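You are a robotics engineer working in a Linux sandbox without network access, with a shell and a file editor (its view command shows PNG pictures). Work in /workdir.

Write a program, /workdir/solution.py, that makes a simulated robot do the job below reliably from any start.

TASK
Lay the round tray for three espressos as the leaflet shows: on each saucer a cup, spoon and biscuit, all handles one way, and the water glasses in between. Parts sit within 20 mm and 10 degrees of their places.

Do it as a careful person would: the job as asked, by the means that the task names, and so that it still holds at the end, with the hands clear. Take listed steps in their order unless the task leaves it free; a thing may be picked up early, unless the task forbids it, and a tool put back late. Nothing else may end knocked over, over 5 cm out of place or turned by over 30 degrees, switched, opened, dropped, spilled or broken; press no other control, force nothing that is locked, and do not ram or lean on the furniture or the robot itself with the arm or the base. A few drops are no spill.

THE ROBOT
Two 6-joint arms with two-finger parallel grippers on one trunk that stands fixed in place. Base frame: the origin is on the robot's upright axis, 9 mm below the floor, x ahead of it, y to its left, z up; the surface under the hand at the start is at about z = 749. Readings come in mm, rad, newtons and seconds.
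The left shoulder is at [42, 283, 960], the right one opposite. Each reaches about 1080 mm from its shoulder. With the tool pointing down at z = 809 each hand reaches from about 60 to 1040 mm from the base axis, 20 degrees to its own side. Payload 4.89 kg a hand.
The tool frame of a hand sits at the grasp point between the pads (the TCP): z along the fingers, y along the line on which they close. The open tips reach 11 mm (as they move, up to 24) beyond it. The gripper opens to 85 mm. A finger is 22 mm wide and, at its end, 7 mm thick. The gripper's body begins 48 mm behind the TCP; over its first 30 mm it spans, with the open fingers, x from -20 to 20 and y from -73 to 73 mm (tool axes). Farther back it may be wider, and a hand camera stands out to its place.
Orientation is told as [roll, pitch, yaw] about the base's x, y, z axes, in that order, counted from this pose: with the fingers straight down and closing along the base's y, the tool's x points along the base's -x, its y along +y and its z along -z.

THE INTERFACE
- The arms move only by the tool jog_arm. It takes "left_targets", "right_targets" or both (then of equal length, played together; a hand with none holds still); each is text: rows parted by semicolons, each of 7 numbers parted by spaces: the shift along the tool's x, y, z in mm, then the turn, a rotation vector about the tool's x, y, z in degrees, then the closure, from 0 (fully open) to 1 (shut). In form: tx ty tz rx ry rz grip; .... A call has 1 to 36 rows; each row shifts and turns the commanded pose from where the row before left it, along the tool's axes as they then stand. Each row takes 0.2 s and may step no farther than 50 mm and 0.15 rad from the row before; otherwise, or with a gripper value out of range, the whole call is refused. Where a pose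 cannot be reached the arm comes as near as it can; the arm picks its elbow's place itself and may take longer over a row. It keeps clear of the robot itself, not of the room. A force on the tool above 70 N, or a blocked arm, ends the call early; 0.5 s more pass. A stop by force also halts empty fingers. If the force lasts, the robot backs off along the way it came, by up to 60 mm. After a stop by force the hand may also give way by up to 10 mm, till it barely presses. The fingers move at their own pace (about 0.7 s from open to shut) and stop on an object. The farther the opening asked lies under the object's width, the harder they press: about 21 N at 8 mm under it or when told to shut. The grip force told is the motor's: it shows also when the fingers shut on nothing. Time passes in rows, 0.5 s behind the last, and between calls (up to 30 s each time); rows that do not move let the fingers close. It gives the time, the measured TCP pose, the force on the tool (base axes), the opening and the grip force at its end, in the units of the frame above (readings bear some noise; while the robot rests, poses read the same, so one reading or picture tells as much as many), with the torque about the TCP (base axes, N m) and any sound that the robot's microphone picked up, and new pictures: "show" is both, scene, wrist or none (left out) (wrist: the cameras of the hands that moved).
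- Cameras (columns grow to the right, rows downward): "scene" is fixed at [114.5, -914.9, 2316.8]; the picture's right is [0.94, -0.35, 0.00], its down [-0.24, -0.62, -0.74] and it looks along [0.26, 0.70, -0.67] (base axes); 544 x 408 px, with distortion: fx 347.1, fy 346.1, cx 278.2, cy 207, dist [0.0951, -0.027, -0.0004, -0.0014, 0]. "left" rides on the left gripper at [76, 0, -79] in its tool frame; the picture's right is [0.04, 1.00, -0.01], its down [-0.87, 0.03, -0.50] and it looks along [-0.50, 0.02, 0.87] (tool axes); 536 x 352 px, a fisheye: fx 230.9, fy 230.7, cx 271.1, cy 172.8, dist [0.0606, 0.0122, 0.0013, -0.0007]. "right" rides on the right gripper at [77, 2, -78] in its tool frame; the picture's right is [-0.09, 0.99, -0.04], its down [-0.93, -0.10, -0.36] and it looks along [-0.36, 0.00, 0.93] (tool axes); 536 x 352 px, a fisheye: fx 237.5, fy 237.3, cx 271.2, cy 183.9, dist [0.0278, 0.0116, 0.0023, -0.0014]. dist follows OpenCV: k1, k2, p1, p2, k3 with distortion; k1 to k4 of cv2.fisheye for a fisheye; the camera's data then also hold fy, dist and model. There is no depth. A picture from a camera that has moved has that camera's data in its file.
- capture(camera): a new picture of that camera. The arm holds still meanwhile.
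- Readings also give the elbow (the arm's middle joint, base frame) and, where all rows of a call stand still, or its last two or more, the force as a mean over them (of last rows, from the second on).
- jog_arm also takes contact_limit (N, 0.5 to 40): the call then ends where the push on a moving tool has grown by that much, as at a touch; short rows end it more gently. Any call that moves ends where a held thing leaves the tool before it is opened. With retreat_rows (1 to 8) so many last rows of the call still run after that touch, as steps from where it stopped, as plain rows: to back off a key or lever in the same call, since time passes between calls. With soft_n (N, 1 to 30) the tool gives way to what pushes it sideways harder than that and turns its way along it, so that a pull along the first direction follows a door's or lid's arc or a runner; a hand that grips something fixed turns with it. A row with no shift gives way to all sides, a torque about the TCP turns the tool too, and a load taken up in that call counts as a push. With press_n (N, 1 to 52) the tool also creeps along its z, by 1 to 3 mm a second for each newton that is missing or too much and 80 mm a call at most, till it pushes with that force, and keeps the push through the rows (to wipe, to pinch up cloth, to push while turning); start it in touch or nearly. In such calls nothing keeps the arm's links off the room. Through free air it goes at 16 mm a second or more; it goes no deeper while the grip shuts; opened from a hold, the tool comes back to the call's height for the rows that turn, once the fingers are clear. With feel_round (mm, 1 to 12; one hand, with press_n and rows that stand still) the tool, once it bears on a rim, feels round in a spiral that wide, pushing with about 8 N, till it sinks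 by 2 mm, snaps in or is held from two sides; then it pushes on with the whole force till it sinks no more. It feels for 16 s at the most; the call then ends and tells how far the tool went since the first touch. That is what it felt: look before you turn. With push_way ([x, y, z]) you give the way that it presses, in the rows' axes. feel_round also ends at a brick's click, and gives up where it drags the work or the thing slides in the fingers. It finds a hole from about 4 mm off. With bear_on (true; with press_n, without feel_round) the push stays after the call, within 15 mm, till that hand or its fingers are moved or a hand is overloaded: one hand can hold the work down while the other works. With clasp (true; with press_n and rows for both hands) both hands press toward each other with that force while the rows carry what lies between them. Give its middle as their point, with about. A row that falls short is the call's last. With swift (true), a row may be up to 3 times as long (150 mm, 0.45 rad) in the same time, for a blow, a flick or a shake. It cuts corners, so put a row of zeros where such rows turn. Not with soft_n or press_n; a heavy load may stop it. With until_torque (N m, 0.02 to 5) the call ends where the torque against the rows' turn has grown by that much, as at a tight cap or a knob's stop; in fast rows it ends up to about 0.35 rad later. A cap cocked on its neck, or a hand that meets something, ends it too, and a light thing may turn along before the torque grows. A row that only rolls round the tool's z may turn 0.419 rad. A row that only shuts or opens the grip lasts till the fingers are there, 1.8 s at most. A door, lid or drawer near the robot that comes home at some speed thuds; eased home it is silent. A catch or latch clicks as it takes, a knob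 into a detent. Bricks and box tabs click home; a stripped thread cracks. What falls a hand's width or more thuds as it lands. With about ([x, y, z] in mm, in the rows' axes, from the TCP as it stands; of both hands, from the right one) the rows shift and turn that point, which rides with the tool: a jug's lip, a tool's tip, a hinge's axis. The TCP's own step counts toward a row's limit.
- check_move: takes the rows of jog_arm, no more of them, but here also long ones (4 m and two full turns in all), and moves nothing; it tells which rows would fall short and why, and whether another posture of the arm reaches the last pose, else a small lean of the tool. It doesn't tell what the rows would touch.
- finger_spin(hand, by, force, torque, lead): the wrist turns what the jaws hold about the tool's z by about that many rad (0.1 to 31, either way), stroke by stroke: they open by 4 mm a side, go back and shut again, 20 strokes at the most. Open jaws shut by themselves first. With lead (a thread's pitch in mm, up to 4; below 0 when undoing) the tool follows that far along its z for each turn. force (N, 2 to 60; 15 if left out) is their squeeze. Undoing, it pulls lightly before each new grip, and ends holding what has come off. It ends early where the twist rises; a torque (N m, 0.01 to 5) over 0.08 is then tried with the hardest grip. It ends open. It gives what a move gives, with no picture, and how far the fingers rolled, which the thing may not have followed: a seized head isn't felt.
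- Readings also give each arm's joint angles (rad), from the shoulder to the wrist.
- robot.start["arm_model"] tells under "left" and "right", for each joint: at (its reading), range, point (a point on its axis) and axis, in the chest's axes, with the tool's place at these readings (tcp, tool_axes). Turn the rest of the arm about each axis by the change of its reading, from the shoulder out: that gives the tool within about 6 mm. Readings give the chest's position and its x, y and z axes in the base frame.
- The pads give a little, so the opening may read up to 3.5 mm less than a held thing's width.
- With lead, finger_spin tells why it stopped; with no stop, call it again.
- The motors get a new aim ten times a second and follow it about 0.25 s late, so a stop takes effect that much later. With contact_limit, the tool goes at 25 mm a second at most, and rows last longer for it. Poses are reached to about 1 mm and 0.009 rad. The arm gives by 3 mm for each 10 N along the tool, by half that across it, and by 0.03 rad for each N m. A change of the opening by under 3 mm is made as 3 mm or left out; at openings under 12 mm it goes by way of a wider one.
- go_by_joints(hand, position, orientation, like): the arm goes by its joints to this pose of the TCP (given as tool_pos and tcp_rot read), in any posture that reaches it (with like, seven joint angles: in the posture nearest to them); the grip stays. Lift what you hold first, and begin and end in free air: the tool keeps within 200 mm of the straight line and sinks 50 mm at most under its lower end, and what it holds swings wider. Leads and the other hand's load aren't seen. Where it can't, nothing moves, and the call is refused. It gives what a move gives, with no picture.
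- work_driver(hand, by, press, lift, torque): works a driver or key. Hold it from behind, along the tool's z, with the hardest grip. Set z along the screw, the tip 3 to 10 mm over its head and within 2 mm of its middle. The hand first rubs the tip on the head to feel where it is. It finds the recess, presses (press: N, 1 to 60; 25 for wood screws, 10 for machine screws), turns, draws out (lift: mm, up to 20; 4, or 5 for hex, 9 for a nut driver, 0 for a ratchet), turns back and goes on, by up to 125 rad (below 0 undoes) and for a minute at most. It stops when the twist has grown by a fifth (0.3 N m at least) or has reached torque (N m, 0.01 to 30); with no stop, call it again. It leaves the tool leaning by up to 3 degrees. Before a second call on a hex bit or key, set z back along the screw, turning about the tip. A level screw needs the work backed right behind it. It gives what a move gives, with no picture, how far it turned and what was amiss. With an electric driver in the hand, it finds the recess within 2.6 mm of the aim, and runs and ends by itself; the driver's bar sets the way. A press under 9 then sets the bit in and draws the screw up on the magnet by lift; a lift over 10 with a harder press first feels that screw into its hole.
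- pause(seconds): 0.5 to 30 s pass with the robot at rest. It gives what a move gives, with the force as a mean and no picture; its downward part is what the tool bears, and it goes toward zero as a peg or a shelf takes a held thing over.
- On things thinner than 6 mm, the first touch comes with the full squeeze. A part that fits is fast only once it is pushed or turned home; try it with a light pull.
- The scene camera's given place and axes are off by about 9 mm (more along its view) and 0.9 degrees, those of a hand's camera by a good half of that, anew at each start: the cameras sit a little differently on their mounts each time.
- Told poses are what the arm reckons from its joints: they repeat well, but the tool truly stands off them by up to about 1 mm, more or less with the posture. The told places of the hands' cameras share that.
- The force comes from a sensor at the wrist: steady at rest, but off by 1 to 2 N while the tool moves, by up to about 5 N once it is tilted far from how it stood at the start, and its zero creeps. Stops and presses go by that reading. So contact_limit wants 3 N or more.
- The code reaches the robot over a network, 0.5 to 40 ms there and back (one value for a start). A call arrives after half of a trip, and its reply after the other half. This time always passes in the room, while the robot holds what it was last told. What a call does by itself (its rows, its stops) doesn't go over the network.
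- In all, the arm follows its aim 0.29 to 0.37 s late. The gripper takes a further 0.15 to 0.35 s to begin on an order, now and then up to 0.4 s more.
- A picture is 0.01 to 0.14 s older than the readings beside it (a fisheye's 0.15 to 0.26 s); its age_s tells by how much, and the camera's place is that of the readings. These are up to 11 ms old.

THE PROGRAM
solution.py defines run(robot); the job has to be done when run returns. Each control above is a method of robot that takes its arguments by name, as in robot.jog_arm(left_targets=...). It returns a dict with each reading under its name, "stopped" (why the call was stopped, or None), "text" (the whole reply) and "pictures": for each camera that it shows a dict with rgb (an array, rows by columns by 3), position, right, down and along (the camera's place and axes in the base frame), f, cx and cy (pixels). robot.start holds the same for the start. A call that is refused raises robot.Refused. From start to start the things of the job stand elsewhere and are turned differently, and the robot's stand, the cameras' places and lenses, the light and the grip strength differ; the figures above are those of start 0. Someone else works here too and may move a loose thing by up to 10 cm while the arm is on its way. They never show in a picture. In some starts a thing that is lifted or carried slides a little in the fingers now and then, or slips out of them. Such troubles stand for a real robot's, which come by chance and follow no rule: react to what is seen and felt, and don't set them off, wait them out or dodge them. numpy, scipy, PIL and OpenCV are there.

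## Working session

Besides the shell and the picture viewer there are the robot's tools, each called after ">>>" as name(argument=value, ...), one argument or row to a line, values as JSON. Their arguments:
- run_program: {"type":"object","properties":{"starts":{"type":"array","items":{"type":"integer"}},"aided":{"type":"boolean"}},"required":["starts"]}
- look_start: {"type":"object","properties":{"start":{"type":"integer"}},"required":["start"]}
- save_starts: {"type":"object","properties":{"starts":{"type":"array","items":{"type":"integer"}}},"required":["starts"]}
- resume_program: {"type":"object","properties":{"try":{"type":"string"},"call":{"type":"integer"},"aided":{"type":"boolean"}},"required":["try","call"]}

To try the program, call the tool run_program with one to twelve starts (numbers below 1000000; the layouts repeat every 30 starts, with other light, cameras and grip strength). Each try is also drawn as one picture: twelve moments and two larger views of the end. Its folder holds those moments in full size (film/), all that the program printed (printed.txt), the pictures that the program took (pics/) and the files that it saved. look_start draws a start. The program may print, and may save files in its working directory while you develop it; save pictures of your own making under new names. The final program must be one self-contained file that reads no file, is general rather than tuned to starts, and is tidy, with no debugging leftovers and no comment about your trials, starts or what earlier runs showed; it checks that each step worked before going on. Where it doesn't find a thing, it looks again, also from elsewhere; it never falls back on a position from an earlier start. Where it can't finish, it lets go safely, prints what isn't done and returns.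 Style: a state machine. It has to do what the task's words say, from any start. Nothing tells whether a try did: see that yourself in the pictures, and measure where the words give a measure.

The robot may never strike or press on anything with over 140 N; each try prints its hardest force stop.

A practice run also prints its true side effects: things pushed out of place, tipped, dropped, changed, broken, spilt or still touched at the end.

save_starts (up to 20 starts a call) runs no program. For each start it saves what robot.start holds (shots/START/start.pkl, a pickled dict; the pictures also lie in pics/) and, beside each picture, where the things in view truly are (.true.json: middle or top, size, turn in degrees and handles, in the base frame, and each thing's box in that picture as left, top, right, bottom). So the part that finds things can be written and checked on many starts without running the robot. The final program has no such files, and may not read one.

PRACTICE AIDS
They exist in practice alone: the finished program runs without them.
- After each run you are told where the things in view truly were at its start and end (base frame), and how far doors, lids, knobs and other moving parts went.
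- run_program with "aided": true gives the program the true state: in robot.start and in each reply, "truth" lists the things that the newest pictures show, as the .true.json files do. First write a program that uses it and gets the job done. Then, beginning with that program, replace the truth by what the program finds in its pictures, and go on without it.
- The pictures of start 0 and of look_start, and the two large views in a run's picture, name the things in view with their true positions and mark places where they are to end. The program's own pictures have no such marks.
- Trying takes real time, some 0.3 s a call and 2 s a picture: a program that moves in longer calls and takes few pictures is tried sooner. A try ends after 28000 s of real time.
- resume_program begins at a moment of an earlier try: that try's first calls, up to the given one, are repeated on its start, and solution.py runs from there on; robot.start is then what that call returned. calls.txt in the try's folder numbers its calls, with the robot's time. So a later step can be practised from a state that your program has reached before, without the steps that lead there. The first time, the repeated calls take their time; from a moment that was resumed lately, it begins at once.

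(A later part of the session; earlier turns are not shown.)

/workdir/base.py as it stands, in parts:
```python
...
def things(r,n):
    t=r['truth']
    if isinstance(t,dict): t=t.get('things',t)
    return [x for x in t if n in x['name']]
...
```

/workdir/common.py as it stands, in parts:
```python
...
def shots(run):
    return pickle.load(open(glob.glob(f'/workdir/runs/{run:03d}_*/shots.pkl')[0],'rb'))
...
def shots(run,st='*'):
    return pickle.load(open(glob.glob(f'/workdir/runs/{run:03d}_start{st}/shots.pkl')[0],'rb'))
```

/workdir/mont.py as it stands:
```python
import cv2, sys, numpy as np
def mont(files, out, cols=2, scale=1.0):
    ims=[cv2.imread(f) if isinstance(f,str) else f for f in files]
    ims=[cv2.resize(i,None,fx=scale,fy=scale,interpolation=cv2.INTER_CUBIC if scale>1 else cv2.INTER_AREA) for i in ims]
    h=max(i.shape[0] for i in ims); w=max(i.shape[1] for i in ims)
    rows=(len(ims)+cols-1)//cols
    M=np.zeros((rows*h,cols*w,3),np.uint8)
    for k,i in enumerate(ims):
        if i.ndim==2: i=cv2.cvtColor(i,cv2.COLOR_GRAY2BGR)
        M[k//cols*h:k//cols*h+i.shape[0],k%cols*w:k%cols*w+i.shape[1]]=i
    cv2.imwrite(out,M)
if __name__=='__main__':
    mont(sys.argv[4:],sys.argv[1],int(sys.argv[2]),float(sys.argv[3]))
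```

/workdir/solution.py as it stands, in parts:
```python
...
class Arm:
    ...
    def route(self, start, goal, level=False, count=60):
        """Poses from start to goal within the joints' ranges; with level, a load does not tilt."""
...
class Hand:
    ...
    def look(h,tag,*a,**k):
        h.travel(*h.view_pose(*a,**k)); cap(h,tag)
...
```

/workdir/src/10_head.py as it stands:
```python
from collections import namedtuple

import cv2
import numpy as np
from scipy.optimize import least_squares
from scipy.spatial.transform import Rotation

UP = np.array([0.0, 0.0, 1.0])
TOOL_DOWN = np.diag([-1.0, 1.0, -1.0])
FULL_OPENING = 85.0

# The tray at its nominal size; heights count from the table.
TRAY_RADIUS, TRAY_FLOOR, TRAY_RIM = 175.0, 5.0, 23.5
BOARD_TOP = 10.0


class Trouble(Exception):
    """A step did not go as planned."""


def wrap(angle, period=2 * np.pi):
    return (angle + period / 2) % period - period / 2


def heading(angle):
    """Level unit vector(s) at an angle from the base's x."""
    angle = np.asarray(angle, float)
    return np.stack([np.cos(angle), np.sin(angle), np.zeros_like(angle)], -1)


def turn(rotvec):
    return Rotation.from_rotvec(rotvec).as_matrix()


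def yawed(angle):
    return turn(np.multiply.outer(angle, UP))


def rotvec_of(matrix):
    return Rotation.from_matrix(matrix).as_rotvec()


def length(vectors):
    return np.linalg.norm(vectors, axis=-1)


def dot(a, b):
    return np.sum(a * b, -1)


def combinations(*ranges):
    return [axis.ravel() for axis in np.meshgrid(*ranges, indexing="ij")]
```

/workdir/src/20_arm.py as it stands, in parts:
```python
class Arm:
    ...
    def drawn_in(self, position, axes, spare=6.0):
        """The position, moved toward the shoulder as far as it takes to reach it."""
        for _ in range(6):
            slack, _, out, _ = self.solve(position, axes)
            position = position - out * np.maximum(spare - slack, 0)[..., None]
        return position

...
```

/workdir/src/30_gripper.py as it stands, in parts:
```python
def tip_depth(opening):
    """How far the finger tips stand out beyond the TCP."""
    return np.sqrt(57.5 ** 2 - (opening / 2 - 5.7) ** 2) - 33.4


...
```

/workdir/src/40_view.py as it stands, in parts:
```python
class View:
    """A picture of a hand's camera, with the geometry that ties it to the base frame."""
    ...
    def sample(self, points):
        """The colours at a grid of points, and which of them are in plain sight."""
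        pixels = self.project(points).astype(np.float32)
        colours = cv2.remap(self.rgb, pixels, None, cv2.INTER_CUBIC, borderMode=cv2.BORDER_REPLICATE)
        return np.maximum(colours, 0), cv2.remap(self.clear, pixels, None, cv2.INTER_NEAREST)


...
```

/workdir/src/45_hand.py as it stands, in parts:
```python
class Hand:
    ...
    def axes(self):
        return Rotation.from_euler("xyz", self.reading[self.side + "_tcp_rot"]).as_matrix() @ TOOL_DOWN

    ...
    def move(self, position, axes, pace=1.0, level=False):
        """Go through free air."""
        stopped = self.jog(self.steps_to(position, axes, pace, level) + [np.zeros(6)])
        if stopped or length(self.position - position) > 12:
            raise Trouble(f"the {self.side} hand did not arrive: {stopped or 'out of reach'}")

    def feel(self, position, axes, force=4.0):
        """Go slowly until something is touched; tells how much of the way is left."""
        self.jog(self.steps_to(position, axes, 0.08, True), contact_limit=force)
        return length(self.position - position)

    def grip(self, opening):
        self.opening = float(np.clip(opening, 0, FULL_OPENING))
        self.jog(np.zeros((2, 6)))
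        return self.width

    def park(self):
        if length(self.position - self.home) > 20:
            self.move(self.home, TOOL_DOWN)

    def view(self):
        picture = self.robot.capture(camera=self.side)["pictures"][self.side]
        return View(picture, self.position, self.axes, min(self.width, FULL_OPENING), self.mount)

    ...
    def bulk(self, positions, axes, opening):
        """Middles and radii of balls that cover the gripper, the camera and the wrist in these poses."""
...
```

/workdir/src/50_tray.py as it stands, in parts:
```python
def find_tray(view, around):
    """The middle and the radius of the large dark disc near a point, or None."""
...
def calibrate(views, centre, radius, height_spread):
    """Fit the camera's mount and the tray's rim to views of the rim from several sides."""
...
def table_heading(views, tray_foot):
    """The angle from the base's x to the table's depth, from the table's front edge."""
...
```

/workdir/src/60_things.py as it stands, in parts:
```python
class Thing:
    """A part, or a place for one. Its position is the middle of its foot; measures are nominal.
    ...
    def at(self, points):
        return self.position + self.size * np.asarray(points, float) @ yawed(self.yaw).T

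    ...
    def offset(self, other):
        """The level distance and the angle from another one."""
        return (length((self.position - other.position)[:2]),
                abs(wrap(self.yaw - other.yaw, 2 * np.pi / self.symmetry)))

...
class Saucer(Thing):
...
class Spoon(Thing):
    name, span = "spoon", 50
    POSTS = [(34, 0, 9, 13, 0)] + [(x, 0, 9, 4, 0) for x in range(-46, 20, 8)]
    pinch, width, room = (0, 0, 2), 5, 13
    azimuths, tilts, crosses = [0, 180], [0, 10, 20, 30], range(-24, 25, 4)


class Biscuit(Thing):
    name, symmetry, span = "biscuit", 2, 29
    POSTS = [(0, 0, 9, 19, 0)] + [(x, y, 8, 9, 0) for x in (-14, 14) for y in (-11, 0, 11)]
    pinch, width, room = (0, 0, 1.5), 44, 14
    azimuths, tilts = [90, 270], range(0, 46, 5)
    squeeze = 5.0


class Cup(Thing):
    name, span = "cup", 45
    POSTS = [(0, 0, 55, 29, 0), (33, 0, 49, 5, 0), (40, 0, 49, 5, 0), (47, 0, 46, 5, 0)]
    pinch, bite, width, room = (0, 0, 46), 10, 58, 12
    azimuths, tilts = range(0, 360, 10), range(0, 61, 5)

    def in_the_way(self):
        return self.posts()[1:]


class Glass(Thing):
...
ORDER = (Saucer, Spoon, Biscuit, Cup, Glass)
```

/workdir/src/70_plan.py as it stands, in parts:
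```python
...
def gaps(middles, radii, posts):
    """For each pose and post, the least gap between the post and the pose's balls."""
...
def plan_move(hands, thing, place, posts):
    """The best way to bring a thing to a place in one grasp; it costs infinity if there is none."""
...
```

View /workdir/v/a.png

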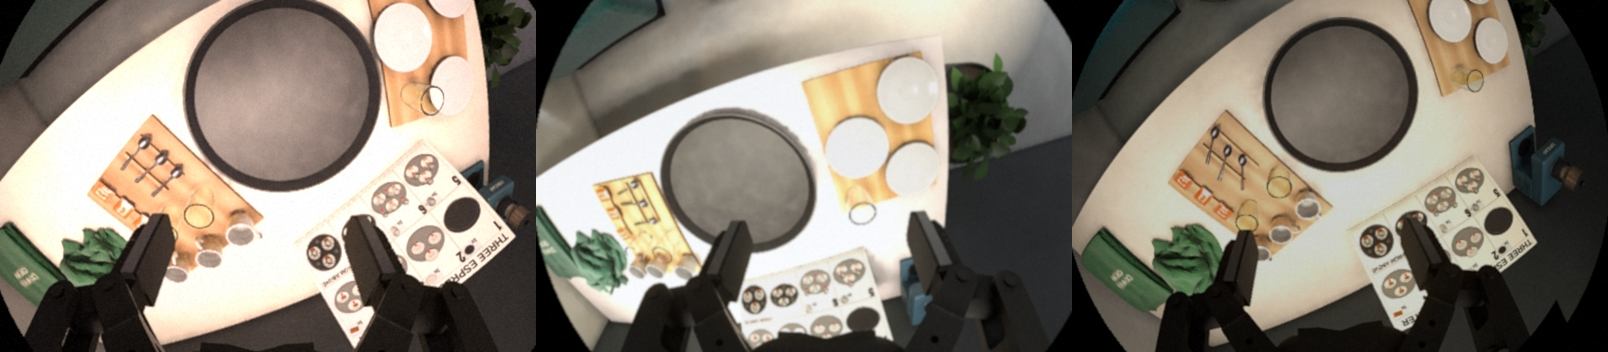

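```bash
cd /workdir && cat > src/80_table.py <<'E'


class Table:
    """What is known of the tray, the parts and their places."""

    # The leaflet's plan: bearings about the tray's middle from the back, far places first.
    SAUCER_RING, SAUCER_BEARINGS = 92.0, np.radians([0, 120, -120])
    GLASS_RING, GLASS_BEARINGS = 121.0, np.radians([60, -60, 180])

    def __init__(self, rim, radius, facing):
        self.size = radius / TRAY_RADIUS
        self.tray = Thing(rim - self.size * TRAY_RIM * UP, facing, self.size)
        self.height = self.tray.position[2]
        self.things = []

    def all_of(self, kind):
        return [thing for thing in self.things if isinstance(thing, kind)]

    def nearest(self, place, within=np.inf):
        """The part of the place's kind that is nearest to it, or None."""
        near = [thing for thing in self.all_of(type(place)) if thing.offset(place)[0] < within]
        return min(near, key=place.offset, default=None)

    def places(self, kind):
        tray = self.tray
        if kind is Glass:
            return [Glass(point, 0, self.size) for point in tray.at(self.GLASS_RING * heading(self.GLASS_BEARINGS) + TRAY_FLOOR * UP)]
        saucers = [Saucer(point, 0, self.size) for point in tray.at(self.SAUCER_RING * heading(self.SAUCER_BEARINGS) + TRAY_FLOOR * UP)]
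        if kind is Saucer:
            return saucers
        places = []
        for saucer in saucers:
            saucer.position[:2] = (self.nearest(saucer, 30) or saucer).position[:2]
            position = saucer.position + tray.at(kind.on_saucer) - tray.position
            places.append(kind(position, tray.yaw + np.radians(kind.facing), self.size))
        return places

    def posts(self, without=None):
        fixed = [[*self.tray.at([0, 0, 26]), self.size * TRAY_RADIUS, 1.15], [*self.tray.at([0, 0, TRAY_FLOOR]), 3000, 0]]
        return np.concatenate([fixed] + [thing.posts() for thing in self.things if thing is not without])
E
python - <<'E'
s=open('/workdir/src/60_things.py').read()
s=s.replace('''    pinch, width, room = (0, 0, 2), 5, 13
''','''    on_saucer, facing = (37.5, -4, 14), 90
    pinch, width, room = (0, 0, 2), 5, 13
''').replace('''    pinch, width, room = (0, 0, 1.5)''','''    on_saucer, facing = (-46, 0, 18), 90
    pinch, width, room = (0, 0, 1.5)''').replace('''    pinch, bite, width, room = (0, 0, 46)''','''    on_saucer, facing = (0, 0, 10.7), -90
    pinch, bite, width, room = (0, 0, 46)''')
open('/workdir/src/60_things.py','w').write(s)
E
cat > src/90_job.py <<'E'


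class Job:
    """The state machine: each state is a method that returns the next one."""

    def __init__(self, robot):
        self.hands = [Hand(robot, side) for side in ("left", "right")]
        self.hand = self.hands[0]
        self.table = self.plan = self.place = None
        self.tries = Counter()

    def run(self):
        state = self.measure_tray
        while state:
            try:
                state = state()
            except Trouble as trouble:
                print(f"{state.__name__}: {trouble}")
                self.tries["trouble"] += 1
                state = self.recover if self.tries["trouble"] < 12 else None

    def use(self, hand):
        """Work with this hand, the other out of its way."""
        for other in self.hands:
            if other is not hand:
                other.park()
        self.hand = hand
        return hand

    def survey(self, point, hand=None):
        """Look at the things round a point from two sides."""
        target = np.append(point[:2], self.table.height + 35)
        hand = hand or self.hand
        if target[1] * hand.arm.mirror[1] > 200:
            hand = self.hands[int(target[1] < 0)]
        self.use(hand)
        side = 0.17 if hand.position[1] < target[1] else -0.17
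        self.table.update([hand.look(target, 235, (0, lean)) for lean in (side, -side)], target)

    def rise(self, height=130):
        hand = self.hand
        if hand.position[2] < self.table.height + height - 5:
            hand.move(hand.arm.drawn_in(np.append(hand.position[:2], self.table.height + height), hand.axes), hand.axes)

    def is_filled(self, place):
        thing = self.table.nearest(place, 9)
        return thing is not None and thing.offset(place)[1] < np.radians(6)

    def measure_tray(self):
        hand = self.use(self.hands[0])
        around = np.array([800.0, 0.0, 765.0])
        rim, radius = find_tray(hand.look(around + [0, 80, 0], 470, roll=0), around)
        views, fits = [], []
        for hand in self.hands[::-1]:
            self.use(hand)
            inward = hand.arm.mirror[1]
            own = [hand.look(rim - [0, 40 * inward, 0], distance, (forward, left * inward), roll, aside)
                   for distance, forward, left, roll, aside in
                   [(330, 0.1, 0, 2.6, 0), (320, 0.1, 0.26, 1.3, -0.35), (320, 0.1, -0.17, 1.3, 0.35), (460, 0.1, 0, 0, 0),
                    (300, 0.35, 0, -1.4, 0), (210, 0, -0.17, -1.4, 0)]]
            if not fits:
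                _, rim, radius = calibrate(own, rim, radius, 20)
                hand.opening = 0
                spot = rim + [-60, -60 * inward, tip_depth(0) - (TRAY_RIM - TRAY_FLOOR) * radius / TRAY_RADIUS]
                hand.move(spot + 14 * UP, TOOL_DOWN)
                if hand.feel(spot - 12 * UP, TOOL_DOWN, 3) < 2:
                    raise Trouble("the tray's floor was not felt")
                print("touch", hand.position[2] - spot[2])
                rim[2] += hand.position[2] - spot[2]
                hand.opening = FULL_OPENING
                hand.move(spot + 130 * UP, TOOL_DOWN)
            hand.mount, rim, radius = calibrate(own, rim, radius, 0.1)
            fits.append([*rim, radius])
            views += own
        *rim, radius = np.mean(fits, 0)
        print("fits", np.round(fits, 1))
        self.table = Table(rim, radius, table_heading(views, rim - TRAY_RIM * UP))
        return self.search

    def search(self):
        for spot in ([0, 360, 0], [130, 340, 0], [-40, -320, 0], [150, -320, 0]):
            self.survey(self.table.tray.at(spot))
        return self.choose

    def choose(self):
        table = self.table
        for kind in ORDER:
            places = table.places(kind)
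            empty = [index for index, place in enumerate(places) if not self.is_filled(place) and self.tries[kind, index] < 3]
            if empty:
                break
        else:
            return self.finish
        self.place = places[empty[0]]
        self.tries[kind, empty[0]] += 1
        taken = [table.nearest(place, 30) for place in places if place is not self.place]
        free = [thing for thing in table.all_of(kind) if thing not in taken]
        if table.nearest(self.place, 50):
            free = [table.nearest(self.place)]
        if not free:
            return self.search
        self.plan = min((plan_move(self.hands, thing, self.place, table.posts(thing)) for thing in free), key=lambda plan: plan.cost)
        return self.inspect

    def inspect(self):
        self.survey(self.plan.thing.position, self.plan.hand)
        thing = self.table.nearest(self.plan.thing, 20)
        if thing is None:
            raise Trouble("it has gone")
        self.plan = plan_move(self.hands, thing, self.place, self.table.posts(thing))
        if np.isinf(self.plan.cost):
            raise Trouble("no way")
        return self.pick

    def pick(self):
        _, hand, thing, _, (position, axes), _ = self.plan
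        self.use(hand)
        entry = position - thing.slide * axes[:, 2]
        hand.opening = thing.opening
        hand.move(hand.arm.drawn_in(np.append(entry[:2], self.table.height + 135), axes), axes)
        if not self.table.still_there(thing, hand.view()):
            raise Trouble("it was moved")
        hand.move(entry + 20 * UP, axes, 0.6)
        left = hand.feel(entry, axes)
        if thing.slide and left < 4:
            left = hand.feel(position, axes)
        if left > 4:
            raise Trouble(f"the hand met something {left:.1f}")
        width = hand.grip(thing.size * thing.width - thing.squeeze)
        print("   left", round(left, 1), "width", width, hand.reading[hand.side + "_gripper_force"])
        if width < 1 or abs(width - thing.size * thing.width) > 6:
            raise Trouble("bad grip")
        return self.carry

    def carry(self):
        _, hand, thing, place, pick, (position, axes) = self.plan
        posts = self.table.posts(thing)
        held = (thing.position - pick[0]) @ pick[1]
        for height in max(pick[0][2], position[2]) + thing.sag + np.arange(30, 200, 10):
            ends = [(hand.arm.drawn_in(np.append(point[:2], height), frame), frame) for point, frame in (pick, (position, axes))]
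            positions, frames = hand.arm.route(*ends, True, 80)
            feet = positions + frames @ held - thing.sag * UP
            if min(gaps(*hand.bulk(positions, frames, hand.width), posts).min(),
                   gaps(feet[:, None], np.zeros(1), posts + [0, 0, 0, thing.size * thing.span, 0]).min()) > 15:
                break
        self.table.things.remove(thing)
        hand.move(*ends[0], 0.4)
        print("   lifted", hand.width, round(height - pick[0][2]))
        hand.move(*ends[1], 0.7, level=True)
        hand.move(position + (12 + thing.sag) * UP, axes, 0.5)
        print("   there", hand.width)
        return self.put_down

    def put_down(self):
        _, hand, thing, place, _, (position, axes) = self.plan
        if self.table.still_there(None, hand.view()):
            pass
        left = hand.feel(position + thing.drop * UP, axes)
        print("   put left", round(left, 1), hand.reading["stopped"])
        hand.grip(thing.opening)
        if thing.slide:
            hand.move(hand.position - thing.slide * axes[:, 2], axes, 0.2)
        self.rise()
        return self.check

    def check(self):
        self.survey(self.place.position)
        return self.choose

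    def recover(self):
        if self.plan:
            self.hand.grip(max(self.hand.opening, self.plan.thing.opening))
        self.rise()
        return self.search

    def finish(self):
        for hand in self.hands:
            hand.park()


def run(robot):
    Job(robot).run()
E
sed -i 's/from collections import namedtuple/from collections import Counter, namedtuple/' src/10_head.py
cat > src/dev_aided.py <<'E'


import pickle, traceback
np.set_printoptions(precision=1, suppress=True, linewidth=200)
SHOTS = []
def conv(t, s):
    for K in ORDER:
        if K.name in t['name']:
            p = np.array(t['centre'][:2] + [t['foot_top_z'][0]]); y = np.radians(t['yaw'])
            if K is Cup: p -= 11 * s * heading(y)
            k = K(p, y, s); k.t = t
            return k
def _view(self):
    r = self.robot.capture(camera=self.side)
    pic = r["pictures"][self.side]
    v = View(pic, self.position, self.axes, min(self.width, FULL_OPENING), self.mount)
    v.truth = r.get('truth')
    v.rec = dict(cam=self.side, pic={**pic, 'rgb': cv2.imencode('.png', pic['rgb'])[1]}, truth=v.truth, pose=(self.position, self.axes),
                 opening=min(self.width, FULL_OPENING), mount=self.mount, tag='cal', time=self.reading['time'])
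    SHOTS.append(v.rec)
    return v
Hand.view = _view
def _update(self, views, target):
    for v in views: v.rec.update(tag='pair', target=target)
    seen = [c for c in (conv(t, self.size) for t in views[-1].truth) if c]
    near = lambda t: length((t.position - target)[:2]) < 170
    self.things = [t for t in self.things if not near(t)] + [t for t in seen if near(t)]
Table.update = _update
def _still(self, thing, view):
    view.rec.update(tag='hover' if thing else 'held', kind=JOB.plan.thing.name, target=(thing or JOB.plan.place).position)
    if thing is None:
        c = min((c for c in (conv(t, self.size) for t in view.truth) if type(c) is type(JOB.place)), key=JOB.place.offset, default=None)
        if c: print('   held', c.position - JOB.place.position - (JOB.hand.position - JOB.plan.put[0]), round(np.degrees(wrap(c.yaw - JOB.place.yaw, 2 * np.pi / c.symmetry))), 'tilt', c.t['tilt'])
        return True
    return any(type(c) is type(thing) and c.offset(thing)[0] < 4 for c in (conv(t, self.size) for t in view.truth))
Table.still_there = _still
_check = Job.check
def check(self):
    r = _check(self)
    c = self.table.nearest(self.place)
    print(self.hand.reading['time'], self.place.name, self.plan.hand.side, round(self.plan.cost, 1), 'ERR', (c.position - self.place.position) @ yawed(self.table.tray.yaw),
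          round(np.degrees(wrap(c.yaw - self.place.yaw, 2 * np.pi / c.symmetry))), 'tilt', c.t['tilt'])
    return r
Job.check = check
def run(robot):
    global JOB
    JOB = Job(robot)
    try:
        JOB.run()
    except Exception:
        print(traceback.format_exc())
    t = JOB.table
    pickle.dump(dict(shots=SHOTS, tray=t and (t.tray.position, t.tray.yaw, t.size), mounts={h.side: h.mount for h in JOB.hands}), open('shots.pkl', 'wb'))
E
cat > build.sh <<'E'
#!/bin/bash
cd /workdir; cat src/[0-9]*.py $1 > solution.py; python -m py_compile solution.py
E
chmod +x build.sh; ./build.sh src/dev_aided.py
```

```text
(no output)
```

>>> run_program(
  starts=[60],
  aided=true,
)

```text
start 60: the program ran to its end; ended at 1206 s after 705 calls; force stops 0; side effects: none; picture: runs/011_start60/film.png
truly, at the start (base frame, mm): round bar tray middle [791.0, 22.0, 761.0], turned -94.0 degrees; small saucer middle [636.0, 428.0, 767.0], turned 159.0 degrees; demitasse cup middle [1030.0, -150.0, 785.0], turned -144.0 degrees; demitasse spoon middle [768.0, -257.0, 772.0], turned 100.0 degrees; wrapped ginger biscuit middle [801.0, -381.0, 773.0], turned -166.0 degrees; small water glass middle [923.0, -177.0, 795.0], turned -110.0 degrees; small saucer middle [756.0, 291.0, 767.0], turned -96.0 degrees; demitasse cup middle [1025.0, -257.0, 785.0], turned -166.0 degrees; demitasse spoon middle [824.0, -242.0, 773.0], turned 103.0 degrees; wrapped ginger biscuit middle [864.0, -370.0, 773.0], turned 102.0 degrees; small water glass middle [937.0, -257.0, 795.0], turned 173.0 degrees; small saucer middle [860.0, 428.0, 767.0], turned 25.0 degrees; demitasse cup middle [1047.0, -358.0, 785.0], turned 145.0 degrees; demitasse spoon middle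 [872.0, -254.0, 770.0], turned 116.0 degrees; wrapped ginger biscuit middle [912.0, -361.0, 773.0], turned 100.0 degrees; small water glass middle [861.0, 297.0, 794.0], turned -8.0 degrees
truly, at the end (base frame, mm): round bar tray middle [791.0, 22.0, 761.0], turned -94.0 degrees; small saucer middle [874.0, 22.0, 762.0], turned 134.0 degrees; demitasse cup middle [748.0, -63.0, 791.0], turned -85.0 degrees; demitasse spoon middle [908.0, 22.0, 774.0], turned 96.0 degrees; wrapped ginger biscuit middle [704.0, -56.0, 771.0], turned 95.0 degrees; small water glass middle [674.0, 10.0, 790.0], turned -98.0 degrees; small saucer middle [740.0, 85.0, 762.0], turned -90.0 degrees; demitasse cup middle [875.0, 10.0, 791.0], turned -84.0 degrees; demitasse spoon middle [774.0, 84.0, 774.0], turned 97.0 degrees; wrapped ginger biscuit middle [863.0, -364.0, 773.0], turned 102.0 degrees; small water glass middle [860.0, -74.0, 790.0], turned 180.0 degrees; small saucer middle [746.0, -52.0, 762.0], turned 36.0 degrees; demitasse cup middle [741.0, 74.0, 791.0], turned -85.0 degrees; demitasse spoon middle [872.0, -255.0, 770.0], turned 116.0 degrees; wrapped ginger biscuit middle [913.0, -361.0, 773.0], turned 100.0 degrees; small water glass middle [839.0, 130.0, 790.0], turned -14.0 degrees
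.5 30
   there 6.5
   held [-0.6  0.2  0.8] -1 tilt 2
   put left 1.2 None
476.4 spoon right 0.9 ERR [-2.7  0.6 -1.1] 0 tilt 10
   left 0.7 width 6.5 25.2
   lifted 6.5 30
   there 6.5
   held [-0.6  0.   0.6] -1 tilt 2
   put left 1.6 None
505.3 spoon right 0.9 ERR [-2.8 -0.4 -2.1] 1 tilt 13
pick: the hand met something 7.1
pick: the hand met something 7.2
pick: the hand met something 6.8
   left 0.6 width 37.6 6.8
carry: the right hand did not arrive: stopped in row 4 (right hand): the held thing left the tool; the commanded pose is now the measured one
   left 0.8 width 39.5 3.8
carry: the right hand did not arrive: stopped in row 4 (right hand): the held thing left the tool; the commanded pose is now the measured one
   left 0.7 width 37.6 0.0
   lifted 37.6 33
   there 37.6
   held [  83.5 -379.5  -14.5] 4 tilt 0
   put left 0.7 None
771.9 biscuit right 0.3 ERR [  46.3 -385.    -3. ] 4 tilt 0
   left 0.5 width 35.9 7.1
pick: bad grip
   left 0.2 width 40.5 4.3
carry: the right hand did not arrive: stopped in row 4 (right hand): the held thing left the tool; the commanded pose is now the measured one
   left 0.7 width 38.4 0.1
   lifted 38.4 33
   there 38.4
   held [ 218.1 -441.   -15. ] 4 tilt 0
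   put left 0.5 None
903.8 biscuit right 0.2 ERR [  61.1 -469.8   -3. ] -82 tilt 0
   left 0.6 width 42.8 15.7
   lifted 42.8 33
   there 42.8
   held [-0.4 -0.5  0.3] -1 tilt 0
   put left 0.3 None
939.1 biscuit right 0.4 ERR [ 2.7  0.1 -8. ] -1 tilt 15
   left 0.4 width 56.4 24.0
   lifted 56.4 95
   there 56.4
   held [-0.4 -0.9 -0.6] 0 tilt 0
   put left 0.4 None
987.3 cup right 0.4 ERR [-0.3 -1.3  0.1] 0 tilt 0
pick: it was moved
   left 0.9 width 56.4 24.5
   lifted 56.4 95
   there 56.4
   held [-0.5 -0.2 -0.7] -1 tilt 1
   put left 0.9 None
1064.2 cup right 0.5 ERR [ 0.  -0.3  0.1] -1 tilt 0
   left 1.0 width 56.8 26.0
   lifted 56.8 95
   there 56.8
   held [-0.1  0.6 -1. ] -1 tilt 0
   put left 0.8 None
1093.5 cup right 0.6 ERR [ 1.  -0.4  0.1] -1 tilt 0
   left 0.4 width 51.7 23.8
   lifted 51.7 40
   there 51.7
   held [-1.3 -0.3 -0.2] 1 tilt 0
   put left 0.7 None
1130.3 glass left 0.0 ERR [-1.   0.3 -0.5] 1 tilt 0
   left 0.8 width 52.1 24.5
   lifted 52.1 90
   there 52.1
   held [-0.5  0.   0.3] 0 tilt 0
   put left 0.3 None
1169.5 glass right 0.0 ERR [ 0.  -0.3 -0.5] 0 tilt 0
   left 0.5 width 52.1 23.7
   lifted 52.1 90
   there 52.1
   held [ 0.1 -0.8 -1.4] 0 tilt 1
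   put left 0.2 None
1201.0 glass right 0.0 ERR [ 0.2 -0.8 -0.5] -1 tilt 0
```

```bash
cd /workdir; head -40 runs/011_start60/printed.txt; ls runs/011_start60 runs/011_start60/film; du -sh runs/011_start60; df -h . | tail -1
```

```text
touch -1.2387007981122906
fits [[790.6  21.9 771.5 169.7]
 [791.8  22.6 771.5 171.8]]
   left 1.1 width 8.0 27.6
   lifted 4.0 82
   there 4.0
   held [ -2.3  -4.4 -48.4] 0 tilt 25
   put left 26.8 stopped in row 10 (left hand): the force on the tool changed by as much as was asked; the commanded pose now lies on the row's line, as far along as the tool got
135.6 saucer left 1.2 ERR [-7.4 -8.3 -0.5] -1 tilt 0
   left 0.6 width 8.4 26.7
   lifted 4.4 72
   there 4.0
   held [ -2.8  -5.7 -48.8] 0 tilt 25
   put left 27.4 stopped in row 10 (left hand): the force on the tool changed by as much as was asked; the commanded pose now lies on the row's line, as far along as the tool got
171.7 saucer left 2.2 ERR [-7.5 -9.3 -0.5] -1 tilt 0
   left 1.0 width 8.0 26.7
   lifted 4.0 72
   there 4.0
   held [ -3.2  -4.4 -48.3] 0 tilt 25
   put left 28.2 stopped in row 10 (left hand): the force on the tool changed by as much as was asked; the commanded pose now lies on the row's line, as far along as the tool got
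207.8 saucer left 2.2 ERR [-7.4 -8.3 -0.5] -1 tilt 0
   left 0.9 width 8.0 26.4
   lifted 4.0 82
   there 4.0
   held [ -3.3  -4.1 -56. ] -4 tilt 25
   put left 27.4 stopped in row 10 (left hand): the force on the tool changed by as much as was asked; the commanded pose now lies on the row's line, as far along as the tool got
248.1 saucer left 1.2 ERR [-8.9 -8.4 -0.5] 1 tilt 0
   left 0.5 width 8.4 27.0
   lifted 4.4 72
   there 4.4
   held [  1.5  -5.  -48.9] 0 tilt 25
   put left 28.0 stopped in row 10 (right hand): the force on the tool changed by as much as was asked; the commanded pose now lies on the row's line, as far along as the tool got
292.1 saucer right 2.2 ERR [  1.  -10.4  -0.5] 0 tilt 0
   left 0.8 width 8.0 26.9
   lifted 4.0 72
   there 4.0
   held [  1.   -4.5 -48.7] -1 tilt 25
   put left 27.7 stopped in row 10 (right hand): the force on the tool changed by as much as was asked; the commanded pose now lies on the row's line, as far along as the tool got
325.8 saucer right 2.2 ERR [  0.  -10.3  -0.5] -1 tilt 0
   left 0.3 width 8.0 27.0
runs/011_start60:
calls.txt
film
film.png
pics
printed.txt
shots.pkl
solution.py

runs/011_start60/film:
00_0s.png
01_38s.png
02_92s.png
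03_136s.png
04_191s.png
05_266s.png
06_422s.png
07_580s.png
08_719s.png
09_848s.png
10_1051s.png
11_1206s.png
125M	runs/011_start60
/dev/vda        252G  1.8G   80G   3% /
```

View /workdir/runs/011_start60/film.png

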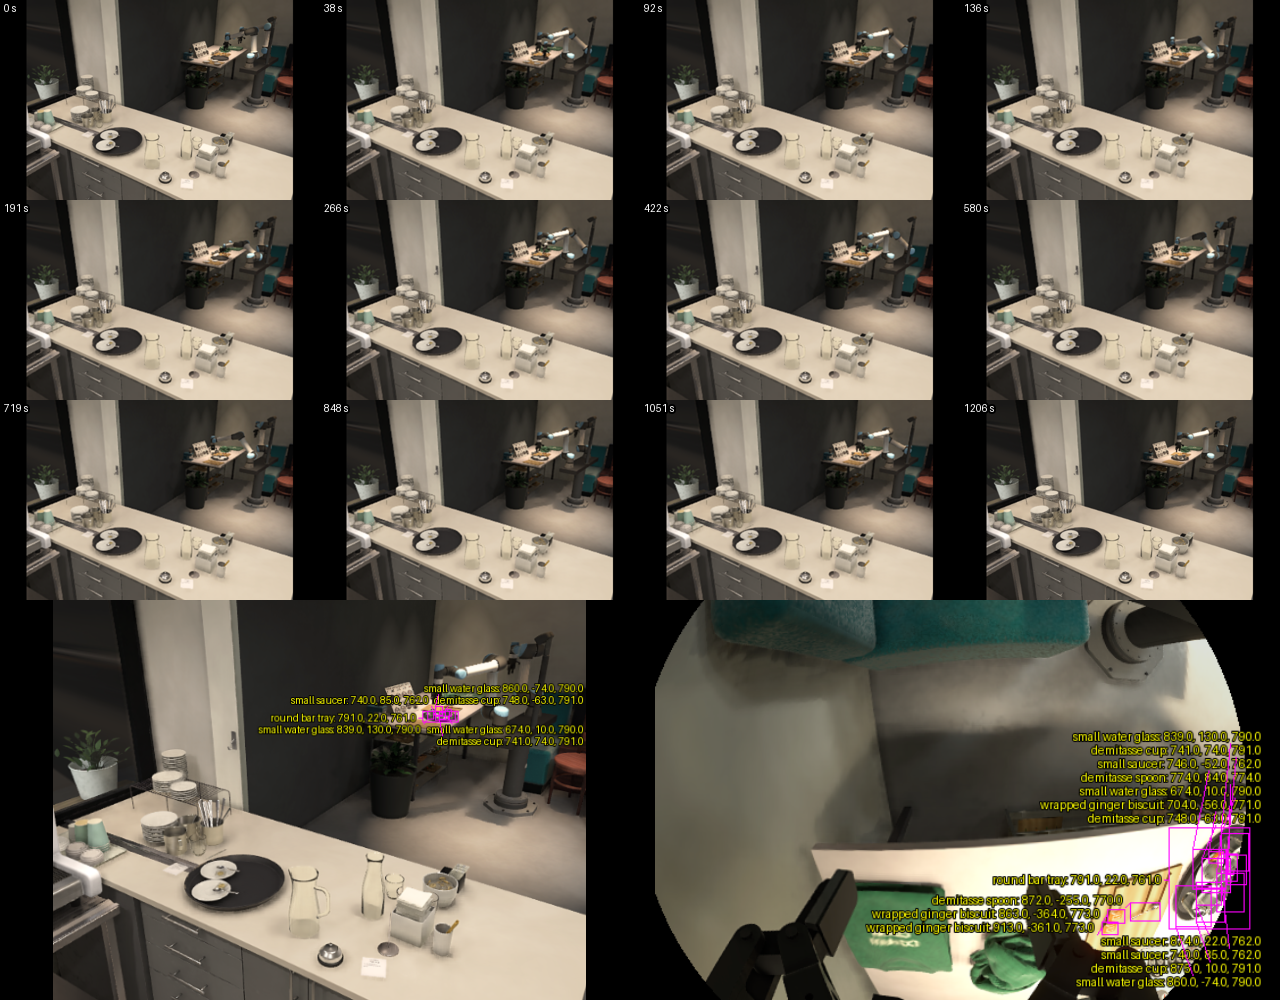

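```bash
cd /workdir && ls -l --time-style=full-iso runs/009*/solution.py runs/009*/printed.txt runs/010*/printed.txt runs/010*/solution.py src/dev_survey.py| awk '{print $7,$9}'; ls runs/011_start60/pics/*.png | wc -l; ls -l --time-style=full-iso runs/011_start60/pics/*.png | awk '{print $7,$9}' | sed -n '1,6p;200,206p'; cut -c1-110 runs/011_start60/calls.txt | sed -n '1,4p;660,685p'; sed -n 40,62p runs/011_start60/printed.txt | cut -c1-100
```

```text
19:06:31.945224910 runs/009_start30/printed.txt
19:06:31.690231467 runs/009_start30/solution.py
19:06:37.941435735 runs/009_start31/printed.txt
19:06:37.667458236 runs/009_start31/solution.py
19:09:29.641465273 runs/010_start35/printed.txt
19:09:29.344328516 runs/010_start35/solution.py
19:10:17.644723717 runs/010_start37/printed.txt
19:10:17.379001881 runs/010_start37/solution.py
19:09:28.232481504 runs/010_start44/printed.txt
19:09:27.963257050 runs/010_start44/solution.py
19:09:17.208605832 runs/010_start45/printed.txt
19:09:16.938302097 runs/010_start45/solution.py
19:10:31.057120497 runs/010_start53/printed.txt
19:10:30.740606987 runs/010_start53/solution.py
19:09:16.533240305 runs/010_start58/printed.txt
19:09:16.250242868 runs/010_start58/solution.py
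19:08:14.839613612 src/dev_survey.py
232
00:00:00.000000000 runs/011_start60/pics/000_left.png
00:00:00.000000000 runs/011_start60/pics/000_right.png
00:00:00.000000000 runs/011_start60/pics/000_scene.png
00:00:00.000000000 runs/011_start60/pics/004_left.png
00:00:00.000000000 runs/011_start60/pics/008_right.png
00:00:00.000000000 runs/011_start60/pics/011_right.png
00:00:00.000000000 runs/011_start60/pics/653_right.png
00:00:00.000000000 runs/011_start60/pics/655_right.png
00:00:00.000000000 runs/011_start60/pics/657_right.png
00:00:00.000000000 runs/011_start60/pics/659_right.png
00:00:00.000000000 runs/011_start60/pics/661_right.png
00:00:00.000000000 runs/011_start60/pics/663_right.png
00:00:00.000000000 runs/011_start60/pics/672_right.png
1 3.6 s jog_arm
2 6.3 s jog_arm
3 6.3 s capture
4 11.3 s jog_arm
660 1128.2 s jog_arm
661 1128.2 s capture
662 1130.3 s jog_arm
663 1130.3 s capture
664 1135.5 s jog_arm
665 1140.1 s jog_arm
666 1140.1 s capture
667 1142.2 s jog_arm
668 1142.2 s capture
669 1146.7 s jog_arm
670 1146.7 s capture
671 1148.5 s jog_arm
672 1150.7 s jog_arm
673 1152.1 s jog_arm
674 1154.4 s jog_arm
675 1157.1 s jog_arm
676 1159.1 s jog_arm
677 1159.1 s capture
678 1161.0 s jog_arm
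679 1162.4 s jog_arm
680 1164.0 s jog_arm
681 1167.5 s jog_arm
682 1167.5 s capture
683 1169.5 s jog_arm
684 1169.6 s capture
685 1171.9 s jog_arm
   left 0.3 width 8.0 27.0
   lifted 4.0 132
   there 4.0
   held [ -4.    3.5 -49.4] 0 tilt 26
   put left 28.3 stopped in row 10 (left hand): the force on the tool changed by as much as was aske
372.0 saucer left 1.2 ERR [-7.3  9.2 -0.5] -1 tilt 0
   left 1.2 width 7.6 26.5
   lifted 4.0 72
   there 4.0
   held [ -3.2   2.7 -49.5] 0 tilt 25
   put left 29.3 stopped in row 9 (right hand): the force on the tool changed by as much as was aske
414.1 saucer right 2.3 ERR [-6.3  9.1 -0.5] -1 tilt 0
   left 0.3 width 8.4 26.0
   lifted 4.0 72
   there 4.0
   held [ -4.1   2.9 -47.7] 0 tilt 25
   put left 26.3 stopped in row 10 (right hand): the force on the tool changed by as much as was ask
447.7 saucer right 2.2 ERR [-7.4  8.2 -0.5] -1 tilt 0
   left 0.5 width 6.5 26.0
   lifted 6.5 30
   there 6.5
   held [-0.6  0.2  0.8] -1 tilt 2
   put left 1.2 None
```

```bash
cd /workdir && cat > dev.py <<'E'
import pickle,glob,time,sys
from mont import mont
for f in sorted(glob.glob('/workdir/src/[0-9]*.py')): exec(compile(open(f).read(),f,'exec'))
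np.set_printoptions(precision=1,suppress=True,linewidth=200)
def conv(t, s):
    for K in ORDER:
        if K.name in t['name']:
            p = np.array(t['centre'][:2] + [t['foot_top_z'][0]]); y = np.radians(t['yaw'])
            if K is Cup: p -= 11 * s * heading(y)
            k = K(p, y, s); k.t = t
            return k
def load(run,st='*'): return pickle.load(open(glob.glob(f'/workdir/runs/{run:03d}_start{st}/shots.pkl')[0],'rb'))
def V(s,m=None): return View({**s['pic'],'rgb':cv2.imdecode(s['pic']['rgb'],1)},*s['pose'],s['opening'],s['mount'] if m is None else m)
def things(s,size): return [c for c in (conv(t,size) for t in s['truth']) if c]
def bgr(im): return np.ascontiguousarray(im.clip(0,255)[...,::-1].astype(np.uint8))
def crop(v,p,half=60,n=300):
    d=p-v.position; d/=length(d); r=np.cross(d,UP); r/=length(r); u=np.cross(r,d)
    a=np.linspace(-half,half,n)
    return bgr(v.sample(p+a[None,:,None]*r-a[:,None,None]*u)[0])
E
cat > t7.py <<'E'
from dev import *
D=load(11); S=D['shots']; o=[]
for k,n in (('spoon',[0,1,2,4]),('biscuit',[0,3,7,8,9])):
    L=[s for s in S if s.get('kind')==k]
    for i in n:
        s=L[i]; o.append(crop(V(s),s['target']+(12*UP if s['tag']=='held' else 0),55,330))
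        t=min([t for t in things(s,1) if t.name==k],key=lambda t:length(t.position-s['target'])); print(s['tag'],t.t)
mont(o,'v/a.png',5)
print(D['tray'],D['mounts'],S[0]['truth'][0])
E
python t7.py
```

```text
hover {'name': 'demitasse spoon', 'centre': [768.0, -257.0, 772.0], 'size': [95.0, 19.0, 9.0], 'yaw': 100.0, 'tilt': 1, 'foot_top_z': [767.0, 778.0]}
held {'name': 'demitasse spoon', 'centre': [910.0, 22.0, 785.0], 'size': [95.0, 19.0, 9.0], 'yaw': 95.0, 'tilt': 2, 'foot_top_z': [780.0, 790.0]}
hover {'name': 'demitasse spoon', 'centre': [824.0, -242.0, 773.0], 'size': [95.0, 19.0, 9.0], 'yaw': 103.0, 'tilt': 1, 'foot_top_z': [767.0, 778.0]}
hover {'name': 'demitasse spoon', 'centre': [872.0, -254.0, 770.0], 'size': [95.0, 19.0, 9.0], 'yaw': 116.0, 'tilt': 4, 'foot_top_z': [762.0, 778.0]}
hover {'name': 'wrapped ginger biscuit', 'centre': [864.0, -370.0, 773.0], 'size': [43.0, 36.0, 9.0], 'yaw': 102.0, 'tilt': 0, 'foot_top_z': [768.0, 777.0]}
held {'name': 'wrapped ginger biscuit', 'centre': [913.0, -361.0, 773.0], 'size': [43.0, 36.0, 9.0], 'yaw': 100.0, 'tilt': 0, 'foot_top_z': [768.0, 777.0]}
held {'name': 'wrapped ginger biscuit', 'centre': [913.0, -361.0, 773.0], 'size': [43.0, 36.0, 9.0], 'yaw': 100.0, 'tilt': 0, 'foot_top_z': [768.0, 777.0]}
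hover {'name': 'wrapped ginger biscuit', 'centre': [802.0, -381.0, 773.0], 'size': [43.0, 36.0, 9.0], 'yaw': -166.0, 'tilt': 0, 'foot_top_z': [768.0, 777.0]}
held {'name': 'wrapped ginger biscuit', 'centre': [701.0, -57.0, 787.0], 'size': [43.0, 36.0, 9.0], 'yaw': 95.0, 'tilt': 0, 'foot_top_z': [783.0, 792.0]}
(array([791.2,  22.3, 748.6]), np.float64(0.09773843811169376), np.float64(0.9755834654854668)) {'left': array([ 4.3,  0.7,  6.5, -0. ,  0. , -0. ]), 'right': array([ 2.9, -1.3, -4.6, -0. , -0. , -0. ])} {'name': 'round bar tray', 'centre': [791.0, 22.0, 761.0], 'size': [339.0, 339.0, 25.0], 'yaw': -94.0, 'tilt': 0, 'foot_top_z': [749.0, 773.0]}
```

View /workdir/v/a.png

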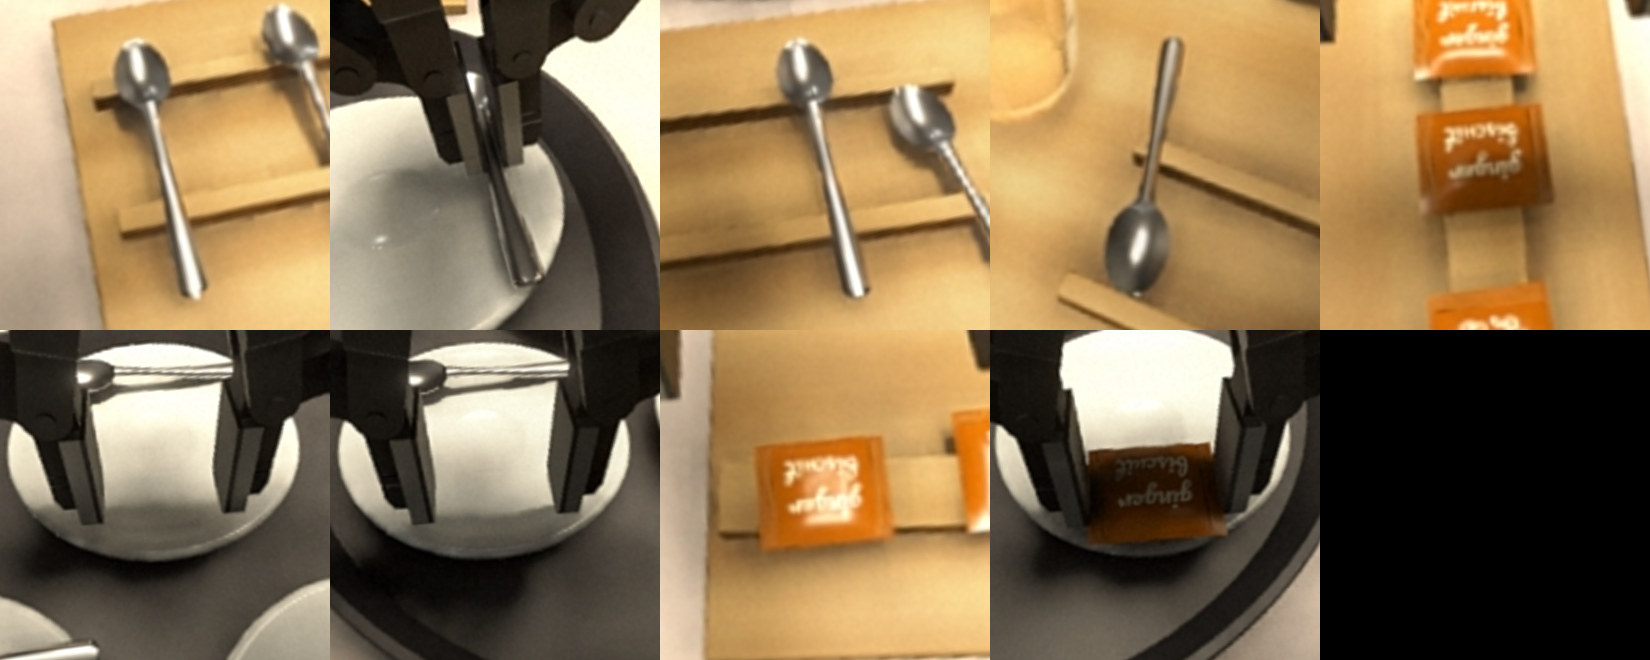

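```bash
cd /workdir && python - <<'E'
def sub(f,*pairs):
    s=open(f).read()
    for a,b in pairs:
        assert a in s,(f,a)
        s=s.replace(a,b)
    open(f,'w').write(s)
sub('src/60_things.py',('(37.5, -4, 14), 90','(39, -4, 14), 90'),('(0, 0, 2), 5, 13','(0, 0, 1.5), 6.5, 12'),('(-46, 0, 18), 90','(-45.5, 0, 19.5), 90'),('(0, 0, 1.5), 44, 14','(0, 0, -1.5), 44, 14'),('squeeze = 5.0','squeeze = 6.0'))
sub('src/90_job.py',('''        if left > 4:
            raise Trouble(f"the hand met something {left:.1f}")
''','''        if left > 6:
            raise Trouble(f"the hand met something {left:.1f}")
        if hand.reading["stopped"] and not thing.slide:
            print("   touched")
            hand.move(hand.position + (tip_depth(thing.size * thing.width) - tip_depth(thing.opening)) * UP, axes)
'''),
('''        hand.move(position + (12 + thing.sag) * UP, axes, 0.5)
''','''        hand.move(position + 12 * UP + thing.sag * (UP + 0.5 * axes[:, 2] * [1, 1, 0]), axes, 0.5)
'''),
('''hand.feel(position + thing.drop * UP, axes)
        print("   put left", round(left, 1), hand.reading["stopped"])''','''hand.feel(position + thing.drop * UP, axes, 15 if thing.sag else 4)
        print("   put left", round(left, 1), bool(hand.reading["stopped"]), hand.reading[hand.side + "_contact_force"])'''))
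for f in ('src/dev_aided.py','dev.py'):
    sub(f,("            k = K(p, y, s)","            if K is Spoon: p[2] = t['centre'][2] - 5.5\n            if K is Biscuit: p[2] = t['centre'][2] - 4.5\n            k = K(p, y, s)"))
sub('src/dev_aided.py',("    self.things = [t for t in self.things if not","""    for t in self.things:
        if near(t) and not any(type(c) is type(t) and c.offset(t)[0] < 4 for c in seen): print('   GONE', JOB.hand.reading['time'], t.name, t.position, [c.position for c in seen if type(c) is type(t)])
    self.things = [t for t in self.things if not"""))
E
cat > sub.py <<'E'
def sub(f,*pairs):
    s=open(f).read()
    for a,b in pairs:
        assert a in s,(f,a)
        s=s.replace(a,b)
    open(f,'w').write(s)
E
./build.sh src/dev_aided.py; python - <<'E'
from dev import *
D=load(11); seen=set()
for s in D['shots']:
    for t in s['truth']:
        if 'cup' in t['name'] and tuple(t['centre']) not in seen: seen.add(tuple(t['centre'])); print(s['time'],t['centre'])
E
```

```text
6.3 [1030.0, -150.0, 785.0]
6.3 [1025.0, -257.0, 785.0]
6.3 [1047.0, -358.0, 785.0]
978.9 [875.0, 11.0, 802.0]
985.4 [875.0, 10.0, 791.0]
998.2 [1036.0, -278.0, 785.0]
1055.3 [740.0, 74.0, 802.0]
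1062.1 [741.0, 74.0, 791.0]
1085.0 [747.0, -62.0, 801.0]
1091.4 [748.0, -63.0, 791.0]
```

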